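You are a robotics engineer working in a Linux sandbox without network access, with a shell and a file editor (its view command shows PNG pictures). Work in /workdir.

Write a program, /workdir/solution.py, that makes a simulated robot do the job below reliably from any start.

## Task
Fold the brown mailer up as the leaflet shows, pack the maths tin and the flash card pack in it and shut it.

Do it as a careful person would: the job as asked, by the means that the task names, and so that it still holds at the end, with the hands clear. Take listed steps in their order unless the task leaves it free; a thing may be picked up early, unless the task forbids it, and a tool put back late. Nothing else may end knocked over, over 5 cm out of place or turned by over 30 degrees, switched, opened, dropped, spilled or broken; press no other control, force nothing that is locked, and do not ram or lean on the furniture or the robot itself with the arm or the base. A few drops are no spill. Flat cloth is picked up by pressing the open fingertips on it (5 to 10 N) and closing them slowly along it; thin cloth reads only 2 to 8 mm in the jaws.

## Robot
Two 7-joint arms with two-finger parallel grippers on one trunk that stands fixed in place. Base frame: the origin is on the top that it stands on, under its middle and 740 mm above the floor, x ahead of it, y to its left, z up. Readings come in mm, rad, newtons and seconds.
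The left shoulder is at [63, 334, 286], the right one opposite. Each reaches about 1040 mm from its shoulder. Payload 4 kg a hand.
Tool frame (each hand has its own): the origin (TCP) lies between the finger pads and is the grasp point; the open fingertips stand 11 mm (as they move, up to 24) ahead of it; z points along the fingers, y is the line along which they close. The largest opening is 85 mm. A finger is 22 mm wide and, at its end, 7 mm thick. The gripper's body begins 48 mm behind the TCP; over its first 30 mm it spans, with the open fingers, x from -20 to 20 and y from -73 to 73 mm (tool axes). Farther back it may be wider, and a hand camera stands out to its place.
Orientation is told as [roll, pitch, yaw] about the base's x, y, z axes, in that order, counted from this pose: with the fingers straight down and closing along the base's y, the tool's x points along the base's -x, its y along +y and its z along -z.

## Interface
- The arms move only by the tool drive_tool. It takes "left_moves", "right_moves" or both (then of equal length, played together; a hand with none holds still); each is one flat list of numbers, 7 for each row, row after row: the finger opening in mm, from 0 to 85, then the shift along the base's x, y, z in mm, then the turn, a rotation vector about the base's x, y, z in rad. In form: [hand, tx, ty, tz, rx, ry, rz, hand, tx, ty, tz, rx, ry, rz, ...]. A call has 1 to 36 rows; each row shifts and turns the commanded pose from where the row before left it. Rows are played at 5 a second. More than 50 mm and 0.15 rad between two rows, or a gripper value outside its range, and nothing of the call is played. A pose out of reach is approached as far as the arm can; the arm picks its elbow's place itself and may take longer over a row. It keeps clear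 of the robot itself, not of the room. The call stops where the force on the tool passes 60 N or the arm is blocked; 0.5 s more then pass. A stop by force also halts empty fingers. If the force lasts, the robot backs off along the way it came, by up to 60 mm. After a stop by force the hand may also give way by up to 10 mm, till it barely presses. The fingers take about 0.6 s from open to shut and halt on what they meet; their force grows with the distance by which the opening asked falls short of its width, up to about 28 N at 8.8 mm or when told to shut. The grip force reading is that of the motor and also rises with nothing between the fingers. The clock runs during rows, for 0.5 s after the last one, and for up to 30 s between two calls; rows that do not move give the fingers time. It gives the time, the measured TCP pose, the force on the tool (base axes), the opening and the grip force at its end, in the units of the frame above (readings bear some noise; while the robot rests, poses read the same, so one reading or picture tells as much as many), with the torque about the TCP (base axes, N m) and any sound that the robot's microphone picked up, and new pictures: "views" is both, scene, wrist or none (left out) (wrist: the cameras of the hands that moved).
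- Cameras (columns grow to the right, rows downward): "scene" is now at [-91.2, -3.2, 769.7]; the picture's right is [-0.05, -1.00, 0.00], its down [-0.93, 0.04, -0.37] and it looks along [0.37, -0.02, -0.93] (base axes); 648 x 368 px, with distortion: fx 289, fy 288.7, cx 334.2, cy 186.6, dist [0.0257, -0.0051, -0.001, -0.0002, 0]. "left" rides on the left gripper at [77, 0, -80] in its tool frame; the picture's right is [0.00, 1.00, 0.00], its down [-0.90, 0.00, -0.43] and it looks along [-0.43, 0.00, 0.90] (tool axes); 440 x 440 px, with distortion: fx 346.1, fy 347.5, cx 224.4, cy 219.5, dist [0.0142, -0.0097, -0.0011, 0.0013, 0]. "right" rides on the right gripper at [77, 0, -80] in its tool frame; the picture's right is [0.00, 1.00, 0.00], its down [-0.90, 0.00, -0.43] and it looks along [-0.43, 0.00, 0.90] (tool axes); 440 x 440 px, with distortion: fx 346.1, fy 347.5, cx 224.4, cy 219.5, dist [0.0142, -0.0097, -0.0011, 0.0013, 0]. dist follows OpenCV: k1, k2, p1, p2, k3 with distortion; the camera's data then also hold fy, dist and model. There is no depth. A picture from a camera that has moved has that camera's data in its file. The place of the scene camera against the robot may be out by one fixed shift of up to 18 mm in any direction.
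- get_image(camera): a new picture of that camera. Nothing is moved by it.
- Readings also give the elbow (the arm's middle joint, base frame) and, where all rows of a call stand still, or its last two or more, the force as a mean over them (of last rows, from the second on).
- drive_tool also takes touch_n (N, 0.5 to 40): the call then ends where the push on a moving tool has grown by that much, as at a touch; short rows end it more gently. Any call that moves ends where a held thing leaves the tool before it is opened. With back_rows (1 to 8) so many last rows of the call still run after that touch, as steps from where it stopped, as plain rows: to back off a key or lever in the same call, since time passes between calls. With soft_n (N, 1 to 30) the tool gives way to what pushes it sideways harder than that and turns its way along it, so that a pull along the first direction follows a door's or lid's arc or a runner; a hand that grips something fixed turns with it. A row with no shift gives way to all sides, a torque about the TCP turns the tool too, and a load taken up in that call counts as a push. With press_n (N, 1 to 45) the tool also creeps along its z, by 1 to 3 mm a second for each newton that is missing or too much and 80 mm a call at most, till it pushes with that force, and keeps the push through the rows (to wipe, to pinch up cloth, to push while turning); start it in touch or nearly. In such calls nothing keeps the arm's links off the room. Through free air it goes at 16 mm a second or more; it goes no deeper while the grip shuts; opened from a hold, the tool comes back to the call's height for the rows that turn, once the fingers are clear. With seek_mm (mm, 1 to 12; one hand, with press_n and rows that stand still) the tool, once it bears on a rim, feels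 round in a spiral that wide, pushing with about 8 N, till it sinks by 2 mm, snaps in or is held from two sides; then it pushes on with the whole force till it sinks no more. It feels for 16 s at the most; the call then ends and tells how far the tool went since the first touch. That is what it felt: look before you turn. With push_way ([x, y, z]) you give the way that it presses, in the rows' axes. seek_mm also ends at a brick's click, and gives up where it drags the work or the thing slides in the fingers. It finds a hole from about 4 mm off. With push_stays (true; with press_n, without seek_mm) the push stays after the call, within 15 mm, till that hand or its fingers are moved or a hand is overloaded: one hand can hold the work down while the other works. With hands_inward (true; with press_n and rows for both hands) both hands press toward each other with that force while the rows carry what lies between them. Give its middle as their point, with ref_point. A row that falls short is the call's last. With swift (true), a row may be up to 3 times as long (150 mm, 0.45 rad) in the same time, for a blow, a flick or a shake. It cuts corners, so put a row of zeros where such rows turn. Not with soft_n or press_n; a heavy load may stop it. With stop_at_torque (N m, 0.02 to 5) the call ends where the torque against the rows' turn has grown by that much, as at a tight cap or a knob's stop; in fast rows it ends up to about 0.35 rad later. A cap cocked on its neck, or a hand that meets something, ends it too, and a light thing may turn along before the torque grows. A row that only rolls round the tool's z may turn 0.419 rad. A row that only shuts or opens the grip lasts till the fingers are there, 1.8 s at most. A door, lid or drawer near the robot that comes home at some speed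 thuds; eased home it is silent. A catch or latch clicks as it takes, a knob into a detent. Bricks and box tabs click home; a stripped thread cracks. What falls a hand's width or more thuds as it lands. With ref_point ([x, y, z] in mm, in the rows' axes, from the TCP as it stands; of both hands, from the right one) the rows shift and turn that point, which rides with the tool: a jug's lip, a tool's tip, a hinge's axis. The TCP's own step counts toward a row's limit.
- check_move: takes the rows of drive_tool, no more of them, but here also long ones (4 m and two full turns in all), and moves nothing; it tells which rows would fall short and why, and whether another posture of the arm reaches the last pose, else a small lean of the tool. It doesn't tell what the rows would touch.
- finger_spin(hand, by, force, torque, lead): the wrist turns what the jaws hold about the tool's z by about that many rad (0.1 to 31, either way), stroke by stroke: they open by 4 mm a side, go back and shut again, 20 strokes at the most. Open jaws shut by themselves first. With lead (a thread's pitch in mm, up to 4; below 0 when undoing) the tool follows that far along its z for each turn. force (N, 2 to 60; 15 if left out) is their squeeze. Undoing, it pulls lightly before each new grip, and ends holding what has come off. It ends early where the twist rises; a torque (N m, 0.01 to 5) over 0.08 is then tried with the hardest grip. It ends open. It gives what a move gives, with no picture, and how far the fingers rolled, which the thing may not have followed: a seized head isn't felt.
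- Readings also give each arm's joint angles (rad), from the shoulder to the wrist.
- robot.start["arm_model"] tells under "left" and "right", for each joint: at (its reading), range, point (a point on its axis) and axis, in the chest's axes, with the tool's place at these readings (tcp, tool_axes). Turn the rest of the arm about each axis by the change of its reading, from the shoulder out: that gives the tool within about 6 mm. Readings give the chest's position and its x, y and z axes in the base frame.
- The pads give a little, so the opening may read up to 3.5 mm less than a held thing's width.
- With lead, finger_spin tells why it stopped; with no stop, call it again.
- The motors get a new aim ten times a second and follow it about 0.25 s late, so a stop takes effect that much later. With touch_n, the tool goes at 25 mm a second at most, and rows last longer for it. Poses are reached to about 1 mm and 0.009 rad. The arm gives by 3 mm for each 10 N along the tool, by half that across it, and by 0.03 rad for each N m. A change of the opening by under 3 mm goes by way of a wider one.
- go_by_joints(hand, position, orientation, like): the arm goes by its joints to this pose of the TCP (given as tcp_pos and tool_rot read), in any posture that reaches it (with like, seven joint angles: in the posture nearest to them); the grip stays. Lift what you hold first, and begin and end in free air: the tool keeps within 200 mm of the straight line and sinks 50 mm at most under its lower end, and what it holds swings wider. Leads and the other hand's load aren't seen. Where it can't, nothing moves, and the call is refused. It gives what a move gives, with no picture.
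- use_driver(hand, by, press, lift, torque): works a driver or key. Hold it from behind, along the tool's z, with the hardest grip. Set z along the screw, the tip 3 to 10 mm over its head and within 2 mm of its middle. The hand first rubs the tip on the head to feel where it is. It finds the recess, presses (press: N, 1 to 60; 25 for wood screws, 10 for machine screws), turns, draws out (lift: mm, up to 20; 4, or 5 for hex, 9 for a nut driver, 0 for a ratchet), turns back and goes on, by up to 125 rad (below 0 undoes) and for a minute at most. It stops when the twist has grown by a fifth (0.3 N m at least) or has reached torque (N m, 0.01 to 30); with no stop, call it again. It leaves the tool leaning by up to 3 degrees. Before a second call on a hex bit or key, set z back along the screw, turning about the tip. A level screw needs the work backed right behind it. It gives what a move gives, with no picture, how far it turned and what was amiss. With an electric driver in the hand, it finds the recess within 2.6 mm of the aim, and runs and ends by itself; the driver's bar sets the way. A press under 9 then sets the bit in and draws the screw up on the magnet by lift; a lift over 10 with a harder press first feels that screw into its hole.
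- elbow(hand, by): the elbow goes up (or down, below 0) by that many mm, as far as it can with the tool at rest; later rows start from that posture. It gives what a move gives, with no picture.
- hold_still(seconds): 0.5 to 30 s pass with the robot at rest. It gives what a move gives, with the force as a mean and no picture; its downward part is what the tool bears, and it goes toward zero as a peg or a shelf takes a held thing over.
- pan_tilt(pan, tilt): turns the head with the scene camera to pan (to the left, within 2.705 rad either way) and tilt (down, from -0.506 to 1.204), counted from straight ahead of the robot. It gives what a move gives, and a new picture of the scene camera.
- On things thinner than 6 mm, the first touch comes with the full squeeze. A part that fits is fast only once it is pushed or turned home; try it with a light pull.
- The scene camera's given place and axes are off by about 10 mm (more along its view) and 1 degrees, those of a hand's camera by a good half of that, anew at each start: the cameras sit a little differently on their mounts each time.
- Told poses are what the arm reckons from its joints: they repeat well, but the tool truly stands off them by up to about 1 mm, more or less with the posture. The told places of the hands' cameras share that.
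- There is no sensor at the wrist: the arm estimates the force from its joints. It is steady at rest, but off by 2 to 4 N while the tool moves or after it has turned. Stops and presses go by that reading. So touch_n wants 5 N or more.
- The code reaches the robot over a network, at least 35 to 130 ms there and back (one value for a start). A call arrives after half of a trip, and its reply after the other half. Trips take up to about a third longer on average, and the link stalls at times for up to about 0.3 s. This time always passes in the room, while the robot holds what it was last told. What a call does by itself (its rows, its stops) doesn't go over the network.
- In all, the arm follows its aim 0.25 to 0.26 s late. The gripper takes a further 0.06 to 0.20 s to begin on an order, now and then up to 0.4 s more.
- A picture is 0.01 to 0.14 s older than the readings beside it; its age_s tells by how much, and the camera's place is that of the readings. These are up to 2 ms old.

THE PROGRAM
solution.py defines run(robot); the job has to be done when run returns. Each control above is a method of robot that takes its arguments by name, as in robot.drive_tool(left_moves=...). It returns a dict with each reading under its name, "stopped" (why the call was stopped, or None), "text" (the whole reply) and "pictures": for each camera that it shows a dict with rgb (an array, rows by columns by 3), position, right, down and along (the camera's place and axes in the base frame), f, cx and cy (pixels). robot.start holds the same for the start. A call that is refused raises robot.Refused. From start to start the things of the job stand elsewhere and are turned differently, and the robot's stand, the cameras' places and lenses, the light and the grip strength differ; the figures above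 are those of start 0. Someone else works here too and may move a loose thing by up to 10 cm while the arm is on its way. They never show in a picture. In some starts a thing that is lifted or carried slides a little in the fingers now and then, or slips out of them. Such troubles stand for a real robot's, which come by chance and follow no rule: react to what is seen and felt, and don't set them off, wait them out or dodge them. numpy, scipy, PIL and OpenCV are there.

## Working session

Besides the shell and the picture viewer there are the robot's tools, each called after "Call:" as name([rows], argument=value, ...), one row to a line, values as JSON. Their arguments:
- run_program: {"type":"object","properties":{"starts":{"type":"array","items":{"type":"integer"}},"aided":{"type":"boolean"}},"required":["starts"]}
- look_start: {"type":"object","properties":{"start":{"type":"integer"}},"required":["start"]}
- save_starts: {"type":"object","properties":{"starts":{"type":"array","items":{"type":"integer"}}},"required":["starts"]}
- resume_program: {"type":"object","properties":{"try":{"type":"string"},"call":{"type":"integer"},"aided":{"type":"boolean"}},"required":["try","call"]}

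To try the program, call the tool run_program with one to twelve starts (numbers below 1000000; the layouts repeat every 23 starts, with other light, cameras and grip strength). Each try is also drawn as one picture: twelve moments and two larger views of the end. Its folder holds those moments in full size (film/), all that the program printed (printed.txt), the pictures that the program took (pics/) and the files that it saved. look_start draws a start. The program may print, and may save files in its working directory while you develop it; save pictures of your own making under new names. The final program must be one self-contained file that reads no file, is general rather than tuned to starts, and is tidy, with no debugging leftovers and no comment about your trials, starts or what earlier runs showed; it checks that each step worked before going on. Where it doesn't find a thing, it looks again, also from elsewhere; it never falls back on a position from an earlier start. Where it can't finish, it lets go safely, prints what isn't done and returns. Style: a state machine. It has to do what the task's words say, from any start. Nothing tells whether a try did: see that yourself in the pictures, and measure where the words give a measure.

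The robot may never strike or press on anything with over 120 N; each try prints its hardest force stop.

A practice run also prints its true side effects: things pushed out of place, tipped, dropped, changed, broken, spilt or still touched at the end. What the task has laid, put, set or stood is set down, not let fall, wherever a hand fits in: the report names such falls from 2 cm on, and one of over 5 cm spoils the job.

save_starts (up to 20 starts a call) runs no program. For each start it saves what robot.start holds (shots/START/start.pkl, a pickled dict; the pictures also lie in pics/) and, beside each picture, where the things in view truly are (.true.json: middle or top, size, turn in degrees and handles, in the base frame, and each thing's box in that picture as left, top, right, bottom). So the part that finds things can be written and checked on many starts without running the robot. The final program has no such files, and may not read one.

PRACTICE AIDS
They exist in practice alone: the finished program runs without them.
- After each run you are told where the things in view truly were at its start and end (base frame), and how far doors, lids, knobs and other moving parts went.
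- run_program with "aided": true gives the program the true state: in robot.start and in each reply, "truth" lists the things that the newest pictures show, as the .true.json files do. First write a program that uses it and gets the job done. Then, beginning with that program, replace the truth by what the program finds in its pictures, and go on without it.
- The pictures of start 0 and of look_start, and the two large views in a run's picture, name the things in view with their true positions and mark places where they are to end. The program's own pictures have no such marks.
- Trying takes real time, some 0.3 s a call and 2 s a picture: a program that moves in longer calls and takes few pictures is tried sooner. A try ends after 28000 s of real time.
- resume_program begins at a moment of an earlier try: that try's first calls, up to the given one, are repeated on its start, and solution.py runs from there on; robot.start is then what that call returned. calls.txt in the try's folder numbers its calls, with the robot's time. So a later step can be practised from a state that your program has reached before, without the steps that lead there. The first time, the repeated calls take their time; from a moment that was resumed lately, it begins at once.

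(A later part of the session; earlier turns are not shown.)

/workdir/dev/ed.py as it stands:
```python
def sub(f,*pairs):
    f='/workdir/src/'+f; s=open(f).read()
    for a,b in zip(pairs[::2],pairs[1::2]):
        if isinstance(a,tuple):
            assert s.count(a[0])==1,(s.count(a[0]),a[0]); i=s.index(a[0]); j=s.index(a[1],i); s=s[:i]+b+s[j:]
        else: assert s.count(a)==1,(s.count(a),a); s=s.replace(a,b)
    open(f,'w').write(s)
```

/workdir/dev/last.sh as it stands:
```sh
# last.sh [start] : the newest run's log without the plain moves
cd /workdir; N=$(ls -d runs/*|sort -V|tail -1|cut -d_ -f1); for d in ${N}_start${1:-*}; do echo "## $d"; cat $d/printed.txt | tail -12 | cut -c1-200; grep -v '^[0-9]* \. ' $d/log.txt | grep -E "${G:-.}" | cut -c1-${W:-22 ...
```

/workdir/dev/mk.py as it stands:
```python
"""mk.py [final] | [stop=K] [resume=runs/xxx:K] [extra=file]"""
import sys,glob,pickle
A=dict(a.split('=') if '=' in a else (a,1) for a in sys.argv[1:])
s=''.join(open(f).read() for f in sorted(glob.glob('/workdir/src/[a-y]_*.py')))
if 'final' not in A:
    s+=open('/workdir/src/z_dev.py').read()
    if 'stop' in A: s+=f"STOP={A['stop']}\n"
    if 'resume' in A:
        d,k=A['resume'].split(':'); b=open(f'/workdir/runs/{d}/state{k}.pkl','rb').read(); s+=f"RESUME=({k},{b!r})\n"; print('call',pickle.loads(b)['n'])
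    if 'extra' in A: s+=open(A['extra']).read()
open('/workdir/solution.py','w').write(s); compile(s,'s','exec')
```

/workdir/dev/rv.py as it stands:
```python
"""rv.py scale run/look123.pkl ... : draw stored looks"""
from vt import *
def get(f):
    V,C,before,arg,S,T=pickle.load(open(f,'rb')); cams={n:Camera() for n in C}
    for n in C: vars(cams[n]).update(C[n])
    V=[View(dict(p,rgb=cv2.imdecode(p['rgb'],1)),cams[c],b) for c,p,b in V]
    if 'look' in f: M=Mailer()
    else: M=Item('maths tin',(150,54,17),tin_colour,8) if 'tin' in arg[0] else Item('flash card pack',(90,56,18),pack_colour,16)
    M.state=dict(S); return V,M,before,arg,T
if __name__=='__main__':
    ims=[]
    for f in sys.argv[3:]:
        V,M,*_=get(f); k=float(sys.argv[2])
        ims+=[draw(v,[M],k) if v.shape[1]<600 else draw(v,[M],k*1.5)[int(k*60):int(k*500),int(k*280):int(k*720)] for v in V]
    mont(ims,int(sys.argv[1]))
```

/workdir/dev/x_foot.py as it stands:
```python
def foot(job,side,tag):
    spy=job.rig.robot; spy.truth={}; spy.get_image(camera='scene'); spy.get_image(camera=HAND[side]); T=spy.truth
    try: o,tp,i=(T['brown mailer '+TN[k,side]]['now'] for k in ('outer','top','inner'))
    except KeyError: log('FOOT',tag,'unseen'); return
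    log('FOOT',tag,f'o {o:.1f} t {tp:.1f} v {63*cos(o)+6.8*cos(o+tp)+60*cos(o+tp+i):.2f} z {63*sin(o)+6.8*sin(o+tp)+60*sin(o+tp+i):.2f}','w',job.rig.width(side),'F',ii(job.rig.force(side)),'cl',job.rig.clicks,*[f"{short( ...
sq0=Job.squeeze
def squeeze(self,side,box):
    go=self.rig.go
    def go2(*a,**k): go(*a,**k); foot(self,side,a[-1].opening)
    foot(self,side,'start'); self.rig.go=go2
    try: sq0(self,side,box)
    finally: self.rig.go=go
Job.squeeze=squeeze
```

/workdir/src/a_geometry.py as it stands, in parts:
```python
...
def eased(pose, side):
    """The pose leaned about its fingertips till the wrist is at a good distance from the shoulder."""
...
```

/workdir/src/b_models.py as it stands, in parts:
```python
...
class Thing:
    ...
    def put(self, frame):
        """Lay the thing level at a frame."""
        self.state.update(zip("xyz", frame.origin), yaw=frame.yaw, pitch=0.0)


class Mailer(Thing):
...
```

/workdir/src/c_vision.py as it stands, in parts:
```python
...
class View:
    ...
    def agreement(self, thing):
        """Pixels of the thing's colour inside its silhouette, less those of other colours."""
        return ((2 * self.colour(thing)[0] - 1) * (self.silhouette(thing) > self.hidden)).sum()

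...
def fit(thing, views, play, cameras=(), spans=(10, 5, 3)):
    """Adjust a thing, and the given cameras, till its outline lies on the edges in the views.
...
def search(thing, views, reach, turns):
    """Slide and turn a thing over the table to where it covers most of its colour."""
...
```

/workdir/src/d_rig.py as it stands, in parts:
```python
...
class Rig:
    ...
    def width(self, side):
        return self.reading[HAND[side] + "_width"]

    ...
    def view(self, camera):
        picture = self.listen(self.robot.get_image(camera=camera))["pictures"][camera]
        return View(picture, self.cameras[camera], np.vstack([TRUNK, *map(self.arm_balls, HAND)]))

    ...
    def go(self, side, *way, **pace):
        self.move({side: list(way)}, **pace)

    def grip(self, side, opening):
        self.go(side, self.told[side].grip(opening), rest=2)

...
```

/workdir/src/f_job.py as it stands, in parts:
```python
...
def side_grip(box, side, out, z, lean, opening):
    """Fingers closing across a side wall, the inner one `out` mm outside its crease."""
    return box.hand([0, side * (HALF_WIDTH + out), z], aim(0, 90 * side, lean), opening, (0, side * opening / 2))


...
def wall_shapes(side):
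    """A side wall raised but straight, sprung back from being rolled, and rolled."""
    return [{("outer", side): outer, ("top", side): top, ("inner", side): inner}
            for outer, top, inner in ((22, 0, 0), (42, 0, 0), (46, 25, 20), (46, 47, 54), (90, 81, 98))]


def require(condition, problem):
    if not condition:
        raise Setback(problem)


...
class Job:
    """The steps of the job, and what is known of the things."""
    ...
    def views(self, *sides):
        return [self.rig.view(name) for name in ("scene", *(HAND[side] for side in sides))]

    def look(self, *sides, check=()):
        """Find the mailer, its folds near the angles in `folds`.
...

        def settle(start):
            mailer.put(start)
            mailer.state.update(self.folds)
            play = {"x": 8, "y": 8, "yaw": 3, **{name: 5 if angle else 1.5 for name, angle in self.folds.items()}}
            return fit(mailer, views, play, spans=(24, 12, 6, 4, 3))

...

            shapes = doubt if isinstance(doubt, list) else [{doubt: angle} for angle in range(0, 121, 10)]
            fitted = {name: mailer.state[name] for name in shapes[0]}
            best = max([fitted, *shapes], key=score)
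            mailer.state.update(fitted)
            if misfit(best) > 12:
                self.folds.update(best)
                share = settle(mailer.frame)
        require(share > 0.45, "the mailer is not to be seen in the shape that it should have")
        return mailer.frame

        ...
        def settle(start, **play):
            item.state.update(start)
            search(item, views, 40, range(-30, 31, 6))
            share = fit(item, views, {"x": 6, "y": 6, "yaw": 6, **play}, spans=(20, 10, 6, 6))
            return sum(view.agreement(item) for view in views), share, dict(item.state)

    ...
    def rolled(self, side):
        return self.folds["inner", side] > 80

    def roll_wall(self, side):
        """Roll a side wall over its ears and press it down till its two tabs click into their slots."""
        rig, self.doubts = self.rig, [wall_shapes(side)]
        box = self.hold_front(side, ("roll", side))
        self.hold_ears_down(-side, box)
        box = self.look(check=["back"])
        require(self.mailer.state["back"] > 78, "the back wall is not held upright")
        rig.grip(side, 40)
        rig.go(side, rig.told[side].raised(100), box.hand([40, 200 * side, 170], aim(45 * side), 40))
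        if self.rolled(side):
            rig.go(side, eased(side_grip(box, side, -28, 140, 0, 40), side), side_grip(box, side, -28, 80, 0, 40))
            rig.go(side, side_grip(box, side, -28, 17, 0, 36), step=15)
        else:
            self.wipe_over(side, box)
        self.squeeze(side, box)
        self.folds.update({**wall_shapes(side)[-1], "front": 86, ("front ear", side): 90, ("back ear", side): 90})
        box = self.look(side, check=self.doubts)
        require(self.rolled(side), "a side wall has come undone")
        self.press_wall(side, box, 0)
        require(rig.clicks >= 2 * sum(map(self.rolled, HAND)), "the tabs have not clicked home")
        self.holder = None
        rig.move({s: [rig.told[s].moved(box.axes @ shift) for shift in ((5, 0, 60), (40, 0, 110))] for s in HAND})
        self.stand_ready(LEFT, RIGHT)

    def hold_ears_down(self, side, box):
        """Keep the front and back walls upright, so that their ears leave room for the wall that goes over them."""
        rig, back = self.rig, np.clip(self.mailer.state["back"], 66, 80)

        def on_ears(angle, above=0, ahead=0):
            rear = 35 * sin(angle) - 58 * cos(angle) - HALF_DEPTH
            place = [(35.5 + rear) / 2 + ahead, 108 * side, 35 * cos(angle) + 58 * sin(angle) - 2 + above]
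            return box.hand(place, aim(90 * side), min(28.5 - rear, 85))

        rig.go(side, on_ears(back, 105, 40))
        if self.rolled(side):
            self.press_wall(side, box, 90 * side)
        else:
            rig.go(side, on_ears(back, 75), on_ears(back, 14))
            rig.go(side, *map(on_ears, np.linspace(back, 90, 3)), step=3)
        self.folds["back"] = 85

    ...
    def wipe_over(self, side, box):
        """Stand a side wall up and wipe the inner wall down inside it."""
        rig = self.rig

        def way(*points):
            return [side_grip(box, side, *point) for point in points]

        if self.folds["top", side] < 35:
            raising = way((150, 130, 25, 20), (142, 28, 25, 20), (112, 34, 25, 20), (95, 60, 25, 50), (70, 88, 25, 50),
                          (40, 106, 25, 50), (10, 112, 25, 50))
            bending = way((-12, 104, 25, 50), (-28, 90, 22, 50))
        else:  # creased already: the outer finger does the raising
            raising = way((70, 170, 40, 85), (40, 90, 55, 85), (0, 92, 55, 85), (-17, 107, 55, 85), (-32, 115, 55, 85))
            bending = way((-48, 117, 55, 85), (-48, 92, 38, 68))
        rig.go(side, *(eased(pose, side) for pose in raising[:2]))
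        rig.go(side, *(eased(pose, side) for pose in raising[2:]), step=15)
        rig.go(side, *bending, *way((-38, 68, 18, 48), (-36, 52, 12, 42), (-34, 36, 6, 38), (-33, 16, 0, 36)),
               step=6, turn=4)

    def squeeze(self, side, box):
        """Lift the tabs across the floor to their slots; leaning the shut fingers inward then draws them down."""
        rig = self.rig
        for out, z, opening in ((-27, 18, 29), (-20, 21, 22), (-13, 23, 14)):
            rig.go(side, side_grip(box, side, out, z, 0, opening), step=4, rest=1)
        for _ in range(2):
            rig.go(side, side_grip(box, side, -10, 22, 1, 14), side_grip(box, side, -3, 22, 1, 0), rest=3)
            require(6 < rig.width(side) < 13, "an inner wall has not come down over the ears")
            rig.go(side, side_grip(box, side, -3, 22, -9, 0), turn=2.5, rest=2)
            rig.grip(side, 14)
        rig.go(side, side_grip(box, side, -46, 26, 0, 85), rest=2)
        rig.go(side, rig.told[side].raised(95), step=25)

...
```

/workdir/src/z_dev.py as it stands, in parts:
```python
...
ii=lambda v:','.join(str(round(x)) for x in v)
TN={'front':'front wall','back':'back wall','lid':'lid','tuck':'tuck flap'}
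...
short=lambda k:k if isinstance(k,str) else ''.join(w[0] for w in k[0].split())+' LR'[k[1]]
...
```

```bash
cd /workdir; python3 - <<'EOF'
import sys; sys.path.insert(0,'dev')
from ed import sub
sub('f_job.py',('        for out, z, opening in ((-27, 18, 29)','        rig.go(side, side_grip(box, side, -46, 26'),'''        for point in ((-27, 18, -2, 29), (-20, 21, 1, 22), (-13, 23, 4, 14)):
            rig.go(side, side_grip(box, side, *point), step=4, turn=1.5, rest=1)
        for _ in range(4):
            rig.go(side, side_grip(box, side, -3, 22, 2, 0), rest=3)
            if rig.width(side) > 11.5:  # the tabs have stuck on the floor
                rig.go(side, *(side_grip(box, side, -3, 22, lean, 0) for lean in (8, 8, 2)), turn=2, rest=2)
            if rig.width(side) < 11.5:
                require(rig.width(side) > 6, "an inner wall has not come down over the ears")
                rig.go(side, side_grip(box, side, -3, 22, -9, 0), turn=2.5, rest=2)
            opening = max(rig.width(side) + 3.5, 14)
            rig.grip(side, opening)
            rig.go(side, side_grip(box, side, 4 - opening, 22, 2, opening))
            if rig.clicks >= 2 + 2 * self.rolled(-side):
                break
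''','(-33, 16, 0, 36))','(-33, 16, -2, 36))',
'''            rig.go(side, eased(side_grip(box, side, -28, 140, 0, 40), side), side_grip(box, side, -28, 80, 0, 40))
            rig.go(side, side_grip(box, side, -28, 17, 0, 36), step=15)
''','''            rig.go(side, eased(side_grip(box, side, -62, 140, 0, 80), side), side_grip(box, side, -62, 80, 0, 80))
            rig.go(side, side_grip(box, side, -62, 24, 0, 80), side_grip(box, side, -33, 18, -2, 36), step=10)
''','np.linspace(back, 90, 3)','np.linspace(back, 88, 3)','(142, 28, 25, 20), (112, 34, 25, 20)','(142, 20, 25, 20), (112, 24, 25, 20)',
'return self.folds["inner", side] > 80','return min(self.folds["outer", side], self.folds["inner", side]) > 76',
'((22, 0, 0), (42, 0, 0), (46, 25, 20), (46, 47, 54), (90, 81, 98))]','''((22, 0, 0), (42, 0, 0), (46, 25, 20), (20, 52, 58), (35, 52, 58), (50, 50, 60),
                                      (88, 72, 82), (90, 81, 98))]''',
('''        def settle(start):
            mailer.put(start)''','''        require(share > 0.45'''),'''        def settle(start, shape=()):
            folds = {**self.folds, **dict(shape)}
            mailer.put(start)
            mailer.state.update(folds)
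            play = {"x": 8, "y": 8, "yaw": 3, **{name: 5 if angle else 1.5 for name, angle in folds.items()}}
            return fit(mailer, views, play, spans=(24, 12, 6, 4, 3)), dict(mailer.state)

        def surprise(state):
            return max(abs(state[name] - self.folds[name]) for name in shapes[0])

        def score(state):
            mailer.state.update(state)
            return sum(view.agreement(mailer) for view in views) - 2 * surprise(state)

        expected = mailer.frame
        share, found = settle(expected)
        if share < 0.6:
            mailer.put(expected)
            mailer.state.update(self.folds)
            search(mailer, views[:1], 160, range(-60, 61, 4))
            share, found = settle(mailer.frame)
        for doubt in check:
            frame = mailer.frame
            shapes = doubt if isinstance(doubt, list) else [{doubt: angle} for angle in range(0, 121, 10)]
            if surprise(max([found, *({**found, **shape} for shape in shapes)], key=score)) > 12:
                likely = sorted(shapes, key=lambda shape: score({**found, **shape}))[-4:]
                share, found = max((settle(frame, shape) for shape in likely), key=lambda result: score(result[1]))
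                self.folds.update({name: found[name] for name in shapes[0]})
            mailer.state.update(found)
''')
EOF
cat src/c_vision.py; cat dev/vt.py | head -40
```

```text
# ---------------------------------------------------------------- seeing

BALL = unit([p for p in np.ndindex(3, 3, 3) if p != (1, 1, 1)] - np.ones(3))
CARD_TINT = (0.175, -0.26)  # log of red and of blue over green
MOUNT_PLAY = {0: 1.0, 1: 1.0, 2: 1.0, 3: 10.0, 4: 10.0, 5: 15.0}


class Camera:
    """What is learnt of a camera: its turn and shift on its mount, and its colour cast."""

    def __init__(self):
        self.state = dict.fromkeys(MOUNT_PLAY, 0.0)
        self.gains = None

    def balance(self, rgb):
        """The picture without the cast, which is judged by the brown card in the first one."""
        if self.gains is None:
            lit = rgb[(rgb[..., 0] > 65) & (rgb[..., 0] < 250)]
            casts = np.log(lit[:, ::2] / lit[:, 1:2]) - CARD_TINT
            counts, reds, blues = np.histogram2d(*casts.T, bins=30, range=[(-0.08, 0.08), (-0.27, 0.05)])
            i, j = np.unravel_index(cv2.GaussianBlur(counts, (0, 0), 1.5).argmax(), counts.shape)
            self.gains = np.exp([-reds[i:i + 2].mean(), 0, -blues[j:j + 2].mean()]).astype(np.float32)
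        return rgb * self.gains


def sample(image, pixels, outside=0):
    pixels = np.clip(np.nan_to_num(pixels, nan=-9), -9, 9999).astype(np.float32)
    return cv2.remap(image.astype(np.float32), pixels[..., 0], pixels[..., 1], cv2.INTER_LINEAR,
                     borderMode=cv2.BORDER_CONSTANT, borderValue=outside).reshape(pixels.shape[:-1])


def fill_hulls(shape, clouds):
    mask = np.zeros(shape, np.uint8)
    for cloud in clouds:
        cloud = cloud[np.isfinite(cloud[..., 0])]
        if len(cloud) > 2:
            cv2.fillConvexPoly(mask, cv2.convexHull((cloud * 16).astype(np.int32)), 1, shift=4)
    return mask


class View:
    """One picture, with the part of it that the robot itself hides."""

    def __init__(self, picture, camera, balls):
        self.picture, self.camera = picture, camera
        self.rgb = camera.balance(cv2.GaussianBlur(picture["rgb"].astype(np.float32) + 0.5, (0, 0), 0.6))
        self.told = Frame(picture["position"], np.array([picture[k] for k in ("right", "down", "along")]).T)
        self.shape = self.rgb.shape[:2]
        balls = balls[self.told.local(balls[:, :3])[:, 2] > balls[:, 3] + 10]
        self.hidden = fill_hulls(self.shape, self.project(balls[:, None, :3] + (balls[:, None, 3:] + 9) * BALL))
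        self.colours = {}

    @property
    def frame(self):
        mount = np.array(list(self.camera.state.values()))
        return Frame(self.told.point(mount[3:]), self.told.axes @ cv2.Rodrigues(np.radians(mount[:3]))[0])

    def project(self, points):
        picture, local = self.picture, self.frame.local(points)
        depth = np.where(local[..., 2] > 5, local[..., 2], np.nan)
        x, y = local[..., 0] / depth, local[..., 1] / depth
        k1, k2, p1, p2, k3 = picture["dist"]
        r2 = np.minimum(x * x + y * y, 3)
        radial = 1 + r2 * (k1 + r2 * (k2 + r2 * k3)) + 2 * np.clip(p1 * y + p2 * x, -0.01, 0.01)
        return np.stack([picture["cx"] + picture["f"] * (x * radial + p2 * r2),
                         picture["cy"] + picture["fy"] * (y * radial + p1 * r2)], axis=-1)

    def colour(self, thing):
        if thing not in self.colours:
            self.colours[thing] = [a.astype(np.float32) for a in thing.colour(*cv2.split(self.rgb))]
        return self.colours[thing]

    def silhouette(self, thing):
        return fill_hulls(self.shape, [self.project(piece) for piece in thing.slabs()])

    def agreement(self, thing):
        """Pixels of the thing's colour inside its silhouette, less those of other colours."""
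        return ((2 * self.colour(thing)[0] - 1) * (self.silhouette(thing) > self.hidden)).sum()

    def match_edges(self, thing, span):
        """Pair spots on the thing's outline with the colour edges within `span` pixels of them.

        Gives the spots (as weights of the slabs' corners), the outward normals, the
        edges' pixels, and the number of spots that should have been in sight.
        """
        slabs = thing.slabs()
        corners = np.vstack([piece.reshape(-1, 3) for piece in slabs])
        spots, normals, first = [np.zeros((0, len(corners)))], [np.zeros((0, 2))], 0
        for piece in slabs:
            pixels = self.project(piece.reshape(-1, 3))
            if np.isfinite(pixels).all():
                hull = cv2.convexHull(pixels.astype(np.float32), returnPoints=False).ravel()
                for a, b in zip(hull, np.roll(hull, -1)):
                    along = pixels[b] - pixels[a]
                    count = min(int(np.linalg.norm(along) / 4), 24)
                    weights = np.zeros((count, len(corners)))
                    weights[:, first + b] = (np.arange(count) + 1) / (count + 1)
                    weights[:, first + a] = 1 - weights[:, first + b]
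                    spots.append(weights)
                    normals.append(np.tile(unit([along[1], -along[0]]), (count, 1)))
            first += len(pixels)
        spots, normals = np.vstack(spots), np.vstack(normals)
        if not len(spots):
            return spots, normals, normals, 0
        pixels = self.project(spots @ corners)

        def across(image, steps, outside=0):
            return sample(image, pixels[:, None] + normals[:, None] * np.asarray(steps)[..., None], outside)

        body = across(self.silhouette(thing), [-3, 2.5, 4])
        in_sight = (body[:, 0] > 0.9) & (body[:, 1:].max(axis=1) < 0.1)
        in_sight &= across(self.hidden, [-3, 0, 3], 1).max(axis=1) < 0.1
        steps = np.arange(-span, span + 0.1, 0.5)
        mask, strength = self.colour(thing)
        on = across(mask, steps) > 0.5
        cost = np.where(on[:, :-1] & ~on[:, 1:], np.abs(steps[:-1] + 0.25), np.inf)
        rough = steps[cost.argmin(axis=1)] + 0.25
        profile = across(strength, rough[:, None] + np.arange(-2.75, 3, 0.5))
        contrast = profile[:, :1] - profile[:, -1:]
        fine = np.clip((profile - profile[:, -1:]) / np.maximum(contrast, 1), 0, 1).sum(axis=1) / 2 - 3
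        good = in_sight & np.isfinite(cost.min(axis=1)) & (contrast[:, 0] > 6)
        return spots[good], normals[good], (pixels + normals * (rough + fine)[:, None])[good], in_sight.sum()


def fit(thing, views, play, cameras=(), spans=(10, 5, 3)):
    """Adjust a thing, and the given cameras, till its outline lies on the edges in the views.

    `play` tells by how much each number that may change is likely to be off.
    Gives the share of the outline in sight that has an edge on it in the end.
    """
    free = [(thing.state, key, sigma) for key, sigma in play.items()]
    free += [(camera.state, key, sigma) for camera in cameras for key, sigma in MOUNT_PLAY.items()]
    start = [state[key] for state, key, _ in free]

    def misses(change):
        for (state, key, sigma), value, step in zip(free, start, change):
            state[key] = value + sigma * step
        corners = np.vstack([piece.reshape(-1, 3) for piece in thing.slabs()])
        return np.nan_to_num(np.concatenate([((view.project(spots @ corners) - edges) * normals).sum(axis=1)
                                             for view, (spots, normals, edges, _) in zip(views, matches)]))

    change, eye = np.zeros(len(free)), np.eye(len(free))
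    for span in spans:
        matches = [view.match_edges(thing, span) for view in views]
        miss = misses(change)
        slopes = np.array([(misses(change + 0.02 * row) - miss) / 0.02 for row in eye]).T
        step = np.zeros(len(free))
        for scale in np.geomspace(span, span / 5, 8):
            weighted = slopes.T / (1 + ((miss + slopes @ step) / scale) ** 2) ** 2
            step = -np.linalg.solve(weighted @ slopes + eye, weighted @ miss + change)
        change += step
        miss = misses(change)
    return (np.abs(miss) < spans[-1] / 2).sum() / max(sum(match[3] for match in matches), 12)


def search(thing, views, reach, turns):
    """Slide and turn a thing over the table to where it covers most of its colour."""
    cell, centre, yaw = 4, thing.frame.origin * [1, 1, 0], thing.state["yaw"]

    def shadow(view):
        eye = view.frame.origin
        return [((eye + (piece - eye) * eye[2] / (eye[2] - piece[..., 2:])) - centre)[..., :2] / cell
                for piece in thing.slabs()]

    half = int(max(np.linalg.norm(piece, axis=-1).max() for view in views for piece in shadow(view))) + 8
    steps = cell * np.arange(-half - reach // cell, half + reach // cell + 1)
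    table = centre + np.stack([*np.meshgrid(steps, steps), np.zeros((len(steps),) * 2)], axis=-1)
    evidence = [sample((view.colour(thing)[0] - 0.3) * (1 - view.hidden), view.project(table)) for view in views]
    found = []
    for turn in turns:
        thing.state["yaw"] = yaw + turn
        scores = sum(cv2.matchTemplate(seen, np.float32(fill_hulls((2 * half + 1,) * 2,
                                                                   [piece + half for piece in shadow(view)])),
                                       cv2.TM_CCORR) for view, seen in zip(views, evidence))
        found.append((scores.max(), turn, cv2.minMaxLoc(scores)[3]))
    _, turn, place = max(found)
    thing.state.update(zip("xy", centre[:2] + (np.array(place) - reach // cell) * cell), yaw=wrap(yaw + turn))
import sys,json,pickle,glob,time
exec(''.join(open(f).read() for f in sorted(glob.glob('/workdir/src/[a-y]_*.py'))))
np.set_printoptions(precision=1,suppress=True,linewidth=200)
def load(f):
    p=json.load(open(f+'.json')); p['rgb']=cv2.imread(f+'.png')[:,:,::-1].copy(); return p
def rot_of(rpy): return Rotation.from_euler('xyz',rpy).as_matrix()@np.diag([-1.,1,-1])
def body(r):
    b=[TRUNK]
    for s,h in HAND.items():
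        P=Pose(r[h+'_tcp_pos'],rot_of(r[h+'_tool_rot']),r[h+'_width']); b+=[hand_balls(P),rod(shoulder(s),r[h+'_elbow'],52),rod(r[h+'_elbow'],P.wrist,46)]
    return np.vstack(b)
def draw(v,things,k=2,span=3):
    im=np.clip(v.rgb[:,:,::-1]*1.5,0,255); im[v.hidden>0]*=[1,.7,.7]; im=cv2.resize(im.astype('uint8'),None,fx=k,fy=k,interpolation=cv2.INTER_CUBIC)
    for t in things:
        for s in t.slabs():
            for face in (s[1:] if len(t.slabs())>1 else s):
                p=v.project(face)
                if np.isfinite(p).all(): cv2.polylines(im,[(((p+.5)*k-.5)*16).astype('int32')],True,(0,255,255),1,cv2.LINE_AA,4)
        for e in v.match_edges(t,span)[2]: cv2.circle(im,tuple(((e+.5)*k).astype(int).tolist()),1,(0,0,255),-1)
    return im
def mont(ims,cols,f='/workdir/pics/a.png'):
    h=max(i.shape[0] for i in ims); w=max(i.shape[1] for i in ims); out=np.zeros((h*-(-len(ims)//cols),w*cols,3),'uint8')
    for k,i in enumerate(ims): out[k//cols*h:k//cols*h+i.shape[0],k%cols*w:k%cols*w+i.shape[1]]=i
    cv2.imwrite(f,out)
def truth(s):
    T={}
    for f in glob.glob(f'/workdir/shots/{s}/pics/*.true.json'):
        for t in json.load(open(f))['things']: T[t['name']]=t
    return T
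```

```bash
cd /workdir/dev; cat > rl.py <<'EOF'
"""replay stored looks that have checks; print those that miss the truth or change the folds"""
from rv import *
import vt
from multiprocessing import Pool
exec(open('/workdir/src/z_dev.py').read().split('class Spy')[0].split('def log')[1].split('\n',2)[2])
def one(f):
    try: V,M,(state,folds),arg,T=get(f)
    except Exception: return
    if not arg: return
    j=Job.__new__(Job); j.mailer=M; M.state={k:state.get(k,0) for k in Mailer().state}; j.folds=dict(folds); j.views=lambda *a:V
    arg=[wall_shapes(next(iter(a[0]))[1]) if isinstance(a,list) else a for a in arg]; t=time.process_time()
    try: j.look(check=arg); ok=''
    except Setback: ok='SETBACK'
    names=list(dict.fromkeys(n for a in arg for n in (a[0] if isinstance(a,list) else [a]))); tr={n:T.get('brown mailer '+TN[n],{}).get('now') for n in names}; m=T.get('brown mailer')
    e=np.array([M.state['x'],M.state['y']])-m['centre'][:2] if m else np.zeros(2)
    if ok or j.folds!=folds or abs(e).max()>5 or any(t_ is not None and abs(t_-M.state[n])>10 for n,t_ in tr.items()):
        return f"{f[14:]} {ok} {time.process_time()-t:.1f}s err {ii(e)} "+' '.join(f'{short(n)} {folds[n]:.0f}>{M.state[n]:.0f}/{tr[n]}' for n in names)
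if __name__=='__main__':
    F=sorted(f for a in sys.argv[1:] for f in glob.glob(f'/workdir/runs/{a}*/look*.pkl'))
    for r in Pool(4).map(one,F):
        if r: print(r)
EOF
nproc; time OMP_NUM_THREADS=1 python3 rl.py 045 048 049 05
```

```text
2
045_start11/look310.pkl  1.4s err -2,0 back 85>93/None front 86>83/84.1
045_start11/look327.pkl  1.4s err -2,-1 lid 92>23/24.9
045_start13/look287.pkl  1.3s err 0,-1 lid 92>18/18.9
045_start17/look327.pkl  1.3s err -2,0 back 85>90/86.2 front 86>83/84.1
048_start1/look156.pkl  1.6s err -1,3 back 85>84/None front 48>84/83.5
048_start1/look167.pkl  0.1s err -1,6 back 85>85/None
048_start14/look200.pkl  1.8s err 0,1 back 85>71/None front 48>53/52.2
048_start14/look228.pkl  1.6s err 0,1 back 85>72/None front 48>53/53.0
048_start14/look239.pkl  0.1s err -1,11 back 85>83/84.9
048_start14/look259.pkl  1.6s err -1,0 back 85>72/None front 48>53/52.4
048_start14/look270.pkl  0.1s err -6,27 back 85>73/85.5
048_start3/look170.pkl  1.6s err 1,0 back 85>84/None front 48>84/83.6
048_start3/look181.pkl  0.2s err -2,11 back 85>85/None
048_start4/look170.pkl  1.4s err 0,2 back 85>87/None front 48>85/84.0
048_start4/look181.pkl  0.2s err 0,9 back 85>85/None
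048_start5/look308.pkl  0.3s err 2,1 lid 92>91/81.1
049_start5/look188.pkl SETBACK 4.3s err -97,-32 oL 90>91/51.3 tL 81>81/36.3 iL 98>98/58.3 oR 90>68/50.0 tR 81>51/36.9 iR 98>60/62.7 back 85>30/None front 86>64/52.8
049_start5/look199.pkl SETBACK 4.0s err 21,-3 oL 90>44/51.3 tL 81>27/36.3 iL 98>22/58.3 oR 90>48/49.9 tR 81>26/36.9 iR 98>21/62.7 back 40>24/None front 86>100/52.7
049_start5/look210.pkl SETBACK 2.4s err 21,-3 oL 90>44/51.3 tL 81>26/36.3 iL 98>21/58.3 oR 65>47/49.9 tR 81>26/36.9 iR 98>21/62.6 back 20>24/None front 100>100/52.6
054_start5/look245.pkl  1.1s err 2,1 oL 90>52/51.0 tL 81>52/49.7 iL 98>62/64.3
054_start5/look308.pkl  1.0s err 3,0 oL 90>52/51.2 tL 81>57/49.1 iL 98>58/65.3
056_start14/look212.pkl  2.3s err 0,1 oR 38>90/89.5 tR 0>64/71.1 iR 0>62/103.3 back 85>84/None front 48>84/83.3
056_start14/look240.pkl  3.0s err 0,1 oR 90>36/36.4 tR 81>53/52.0 iR 98>55/55.7 back 85>71/None front 84>52/51.6
056_start14/look252.pkl  0.1s err 3,-6 back 85>88/89.4
056_start14/look282.pkl  3.0s err 1,0 oR 57>18/17.3 tR 78>55/55.2 iR 98>59/59.0 back 85>70/None front 84>52/50.9
056_start14/look397.pkl  1.1s err 0,-3 oL 90>89/89.6 tL 81>81/80.7 iL 98>98/98.6
real	0m54.276s
user	1m41.367s
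sys	0m1.245s
```

```bash
cd /workdir; python3 - <<'EOF'
import sys; sys.path.insert(0,'dev')
from ed import sub
sub('f_job.py','return min(self.folds["outer", side], self.folds["inner", side]) > 76','return self.folds["outer", side] > 76')
EOF
python3 dev/mk.py resume=048_start14:8 stop=9 extra=dev/x_foot.py
```

```text
call 174
```

Call:
resume_program(try="048_start14", call=174, aided=true)

```text
start 14: the program ran to its end; ended at 476 s after 116 calls; force stops 0; side effects: none; picture: runs/057_start14/film.png
truly, at the start (base frame, mm): brown mailer middle [205.0, 183.0, 2.0], turned 80.0 degrees; maths tin middle [174.0, -182.0, 9.0], turned -56.0 degrees; brown mailer inside top [201.0, 183.0, 3.0], turned 80.0 degrees; flash card pack middle [229.0, 561.0, 9.0], turned 25.0 degrees; brown mailer left front ear middle [277.0, 33.0, 2.0], turned to -0.0 degrees (shut 90.0, open 0.0); brown mailer front wall middle [302.0, 166.0, 2.0], turned to 0.0 degrees (shut 90.0, open 0.0); brown mailer left outer wall middle [181.0, 45.0, 2.0], turned to 0.0 degrees (shut 90.0, open 0.0); brown mailer left wall top middle [175.0, 11.0, 2.0], turned to 0.0 degrees (shut 90.0, open 0.0); brown mailer left inner wall middle [169.0, -23.0, 2.0], turned to 0.0 degrees (shut 90.0, open 0.0); brown mailer right front ear middle [324.0, 299.0, 2.0], turned to -0.0 degrees (shut 90.0, open 0.0); brown mailer left back ear middle [87.0, 67.0, 2.0], turned to 0.0 degrees (shut 90.0, open 0.0); brown mailer back wall middle [109.0, 200.0, 2.0], turned to -0.0 degrees (shut 90.0, open 0.0); brown mailer right outer wall middle [229.0, 321.0, 2.0], turned to 0.0 degrees (shut 90.0, open 0.0); brown mailer right wall top middle [235.0, 355.0, 2.0], turned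 to 0.0 degrees (shut 90.0, open 0.0)
truly, at the end (base frame, mm): brown mailer middle [230.0, 12.0, 2.0], turned 75.0 degrees; maths tin middle [278.0, -340.0, 9.0], turned 0.0 degrees; brown mailer inside top [226.0, 13.0, 3.0], turned 75.0 degrees; flash card pack middle [229.0, 561.0, 9.0], turned 25.0 degrees; brown mailer right wall top middle [257.0, 114.0, 65.0], turned to 86.5 degrees (shut 90.0, open 0.0); brown mailer right lid wing middle [193.0, 147.0, 131.0], turned to 0.6 degrees (shut 90.0, open 0.0); brown mailer right front ear middle [295.0, 104.0, 35.0], turned to 89.5 degrees (shut 90.0, open 0.0); brown mailer right outer wall middle [257.0, 117.0, 33.0], turned to 89.6 degrees (shut 90.0, open 0.0); brown mailer right inner wall middle [256.0, 110.0, 34.0], turned to 92.9 degrees (shut 90.0, open 0.0); brown mailer left front ear middle [241.0, -100.0, 35.0], turned to 89.6 degrees (shut 90.0, open 0.0); brown mailer left wall top middle [203.0, -90.0, 65.0], turned to 86.8 degrees (shut 90.0, open 0.0); brown mailer left outer wall middle [202.0, -93.0, 33.0], turned to 89.5 degrees (shut 90.0, open 0.0); brown mailer left inner wall middle [204.0, -86.0, 34.0], turned to 92.6 degrees (shut 90.0, open 0.0); brown mailer front wall middle [297.0, -6.0, 33.0], turned to 84.5 degrees (shut 90.0, open 0.0); brown mailer tuck flap middle [159.0, 31.0, 222.0], turned to 0.1 degrees (shut 90.0, open 0.0); brown mailer left lid wing middle [131.0, -87.0, 131.0], turned to 1.1 degrees (shut 90.0, open 0.0)
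truly, parts that move: brown mailer left front ear turns from 90 (shut) to 0 (open) degrees: -0 at the start, -0 to 90.2 on the way, 89.6 at the end; brown mailer front wall turns from 90 (shut) to 0 (open) degrees: 0 at the start, 0 to 89.5 on the way, 84.5 at the end; brown mailer left outer wall turns from 90 (shut) to 0 (open) degrees: 0 at the start, 0 to 90.4 on the way, 89.5 at the end; brown mailer left wall top turns from 90 (shut) to 0 (open) degrees: 0 at the start, 0 to 99.1 on the way, 86.8 at the end; brown mailer left inner wall turns from 90 (shut) to 0 (open) degrees: 0 at the start, 0 to 109.9 on the way, 92.6 at the end; brown mailer right front ear turns from 90 (shut) to 0 (open) degrees: -0 at the start, -0 to 90 on the way, 89.5 at the end; brown mailer left back ear turns from 90 (shut) to 0 (open) degrees: 0 at the start, 0 to 90 on the way, 90 at the end; brown mailer back wall turns from 90 (shut) to 0 (open) degrees: -0 at the start, -0 to 89 on the way, 88.3 at the end
The mailer is folded, packed and shut.
```

```bash
cd /workdir; G='FOOT|!!' sh dev/last.sh
```

```text
## runs/057_start14
The mailer is folded, packed and shut.
FOOT start o 90.0 t 98.9 v -36.35 z 9.78 w 36.4 F -5,-1,5 cl 0 front 88.4 back 88.8
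FOOT 29.0 o 90.4 t 99.1 v -30.30 z 6.52 w 28.8 F -3,-3,6 cl 0 front 88.4 back 88.9
FOOT 22.0 o 89.1 t 95.7 v -25.42 z 5.73 w 23.9 F -5,2,3 cl 0 front 88.4 back 88.9
FOOT 14.0 o 89.0 t 82.3 v -19.63 z 5.68 w 19.6 F -6,1,4 cl 0 front 88.4 back None
FOOT 0.0 o 89.1 t 78.1 v -17.40 z 5.66 w 17.6 F -6,2,5 cl 0 front 88.3 back None
FOOT 0.0 o 89.7 t 69.6 v -10.01 z 5.53 w 12.0 F -5,-4,5 cl 0 front 88.3 back 88.9
FOOT 15.5 o 89.8 t 69.6 v -8.24 z 5.43 w 15.3 F -5,-1,6 cl 0 front 88.3 back 88.9
FOOT 15.5 o 89.8 t 69.6 v -8.24 z 5.43 w 15.3 F -4,-1,5 cl 0 front 88.3 back 88.9
FOOT 0.0 o 89.9 t 70.2 v -6.28 z 5.31 w 9.7 F -4,-2,8 cl 0 front 88.3 back 88.9
FOOT 0.0 o 90.4 t 79.7 v -6.41 z 4.17 w 13.6 F -2,-8,8 cl 2 front 88.3 back 89.0
FOOT 17.1 o 89.6 t 79.8 v -7.40 z 4.26 w 16.8 F -5,-2,4 cl 2 front 88.3 back 89.0
FOOT 17.1 o 89.6 t 79.8 v -7.50 z 4.26 w 16.8 F -6,-1,4 cl 2 front 88.3 back 89.0
FOOT 85.0 o 89.6 t 79.8 v -7.50 z 4.26 w 85.3 F -4,-2,6 cl 2 front 88.3 back 89.0
FOOT 85.0 o 89.6 t 79.8 v -7.50 z 4.26 w 85.3 F -5,-2,4 cl 2 front 88.3 back None
232 !! roll_wall:1140 stopped in row 3 (left hand): the held thing left the tool; th
FOOT start o 88.8 t 93.0 v -33.83 z 9.89 w 36.8 F 0,-2,-5 cl 2 front 85.0 back 88.4
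FOOT 29.0 o 88.9 t 92.1 v -30.85 z 8.45 w 28.0 F 1,-1,-8 cl 2 front 84.9 back 88.4
FOOT 22.0 o 89.0 t 87.0 v -22.02 z 5.73 w 21.6 F 0,-5,-10 cl 2 front 84.6 back 88.4
FOOT 14.0 o 89.2 t 74.8 v -15.46 z 5.67 w 16.4 F 0,-4,-9 cl 2 front 84.6 back 88.3
FOOT 0.0 o 89.9 t 70.0 v -6.28 z 5.34 w 10.4 F 1,-2,-7 cl 2 front 84.5 back 88.3
FOOT 0.0 o 90.4 t 80.1 v -6.31 z 4.13 w 13.6 F 2,5,-3 cl 4 front 84.5 back 88.3
FOOT 17.1 o 89.6 t 80.0 v -7.51 z 4.24 w 16.8 F 2,0,-8 cl 4 front 84.5 back 88.3
FOOT 17.1 o 89.6 t 80.1 v -7.51 z 4.23 w 16.8 F 1,0,-9 cl 4 front 84.5 back 88.3
FOOT 85.0 o 89.6 t 80.1 v -7.51 z 4.23 w 85.3 F 1,0,-8 cl 4 front 84.5 back 88.3
FOOT 85.0 o 89.6 t 80.1 v -7.51 z 4.23 w 85.3 F 2,-2,-8 cl 4 front 84.5 back 88.3
```

```bash
cd /workdir; python3 - <<'EOF'
import sys; sys.path.insert(0,'dev')
from ed import sub
sub('f_job.py','''        for _ in range(4):
            rig.go(side, side_grip(box, side, -3, 22, 2, 0), rest=3)''','''        for _ in range(6):
            rig.go(side, side_grip(box, side, -3, 22, 2, 0), rest=3)''')
EOF
python3 dev/mk.py
```

```text
(no output)
```

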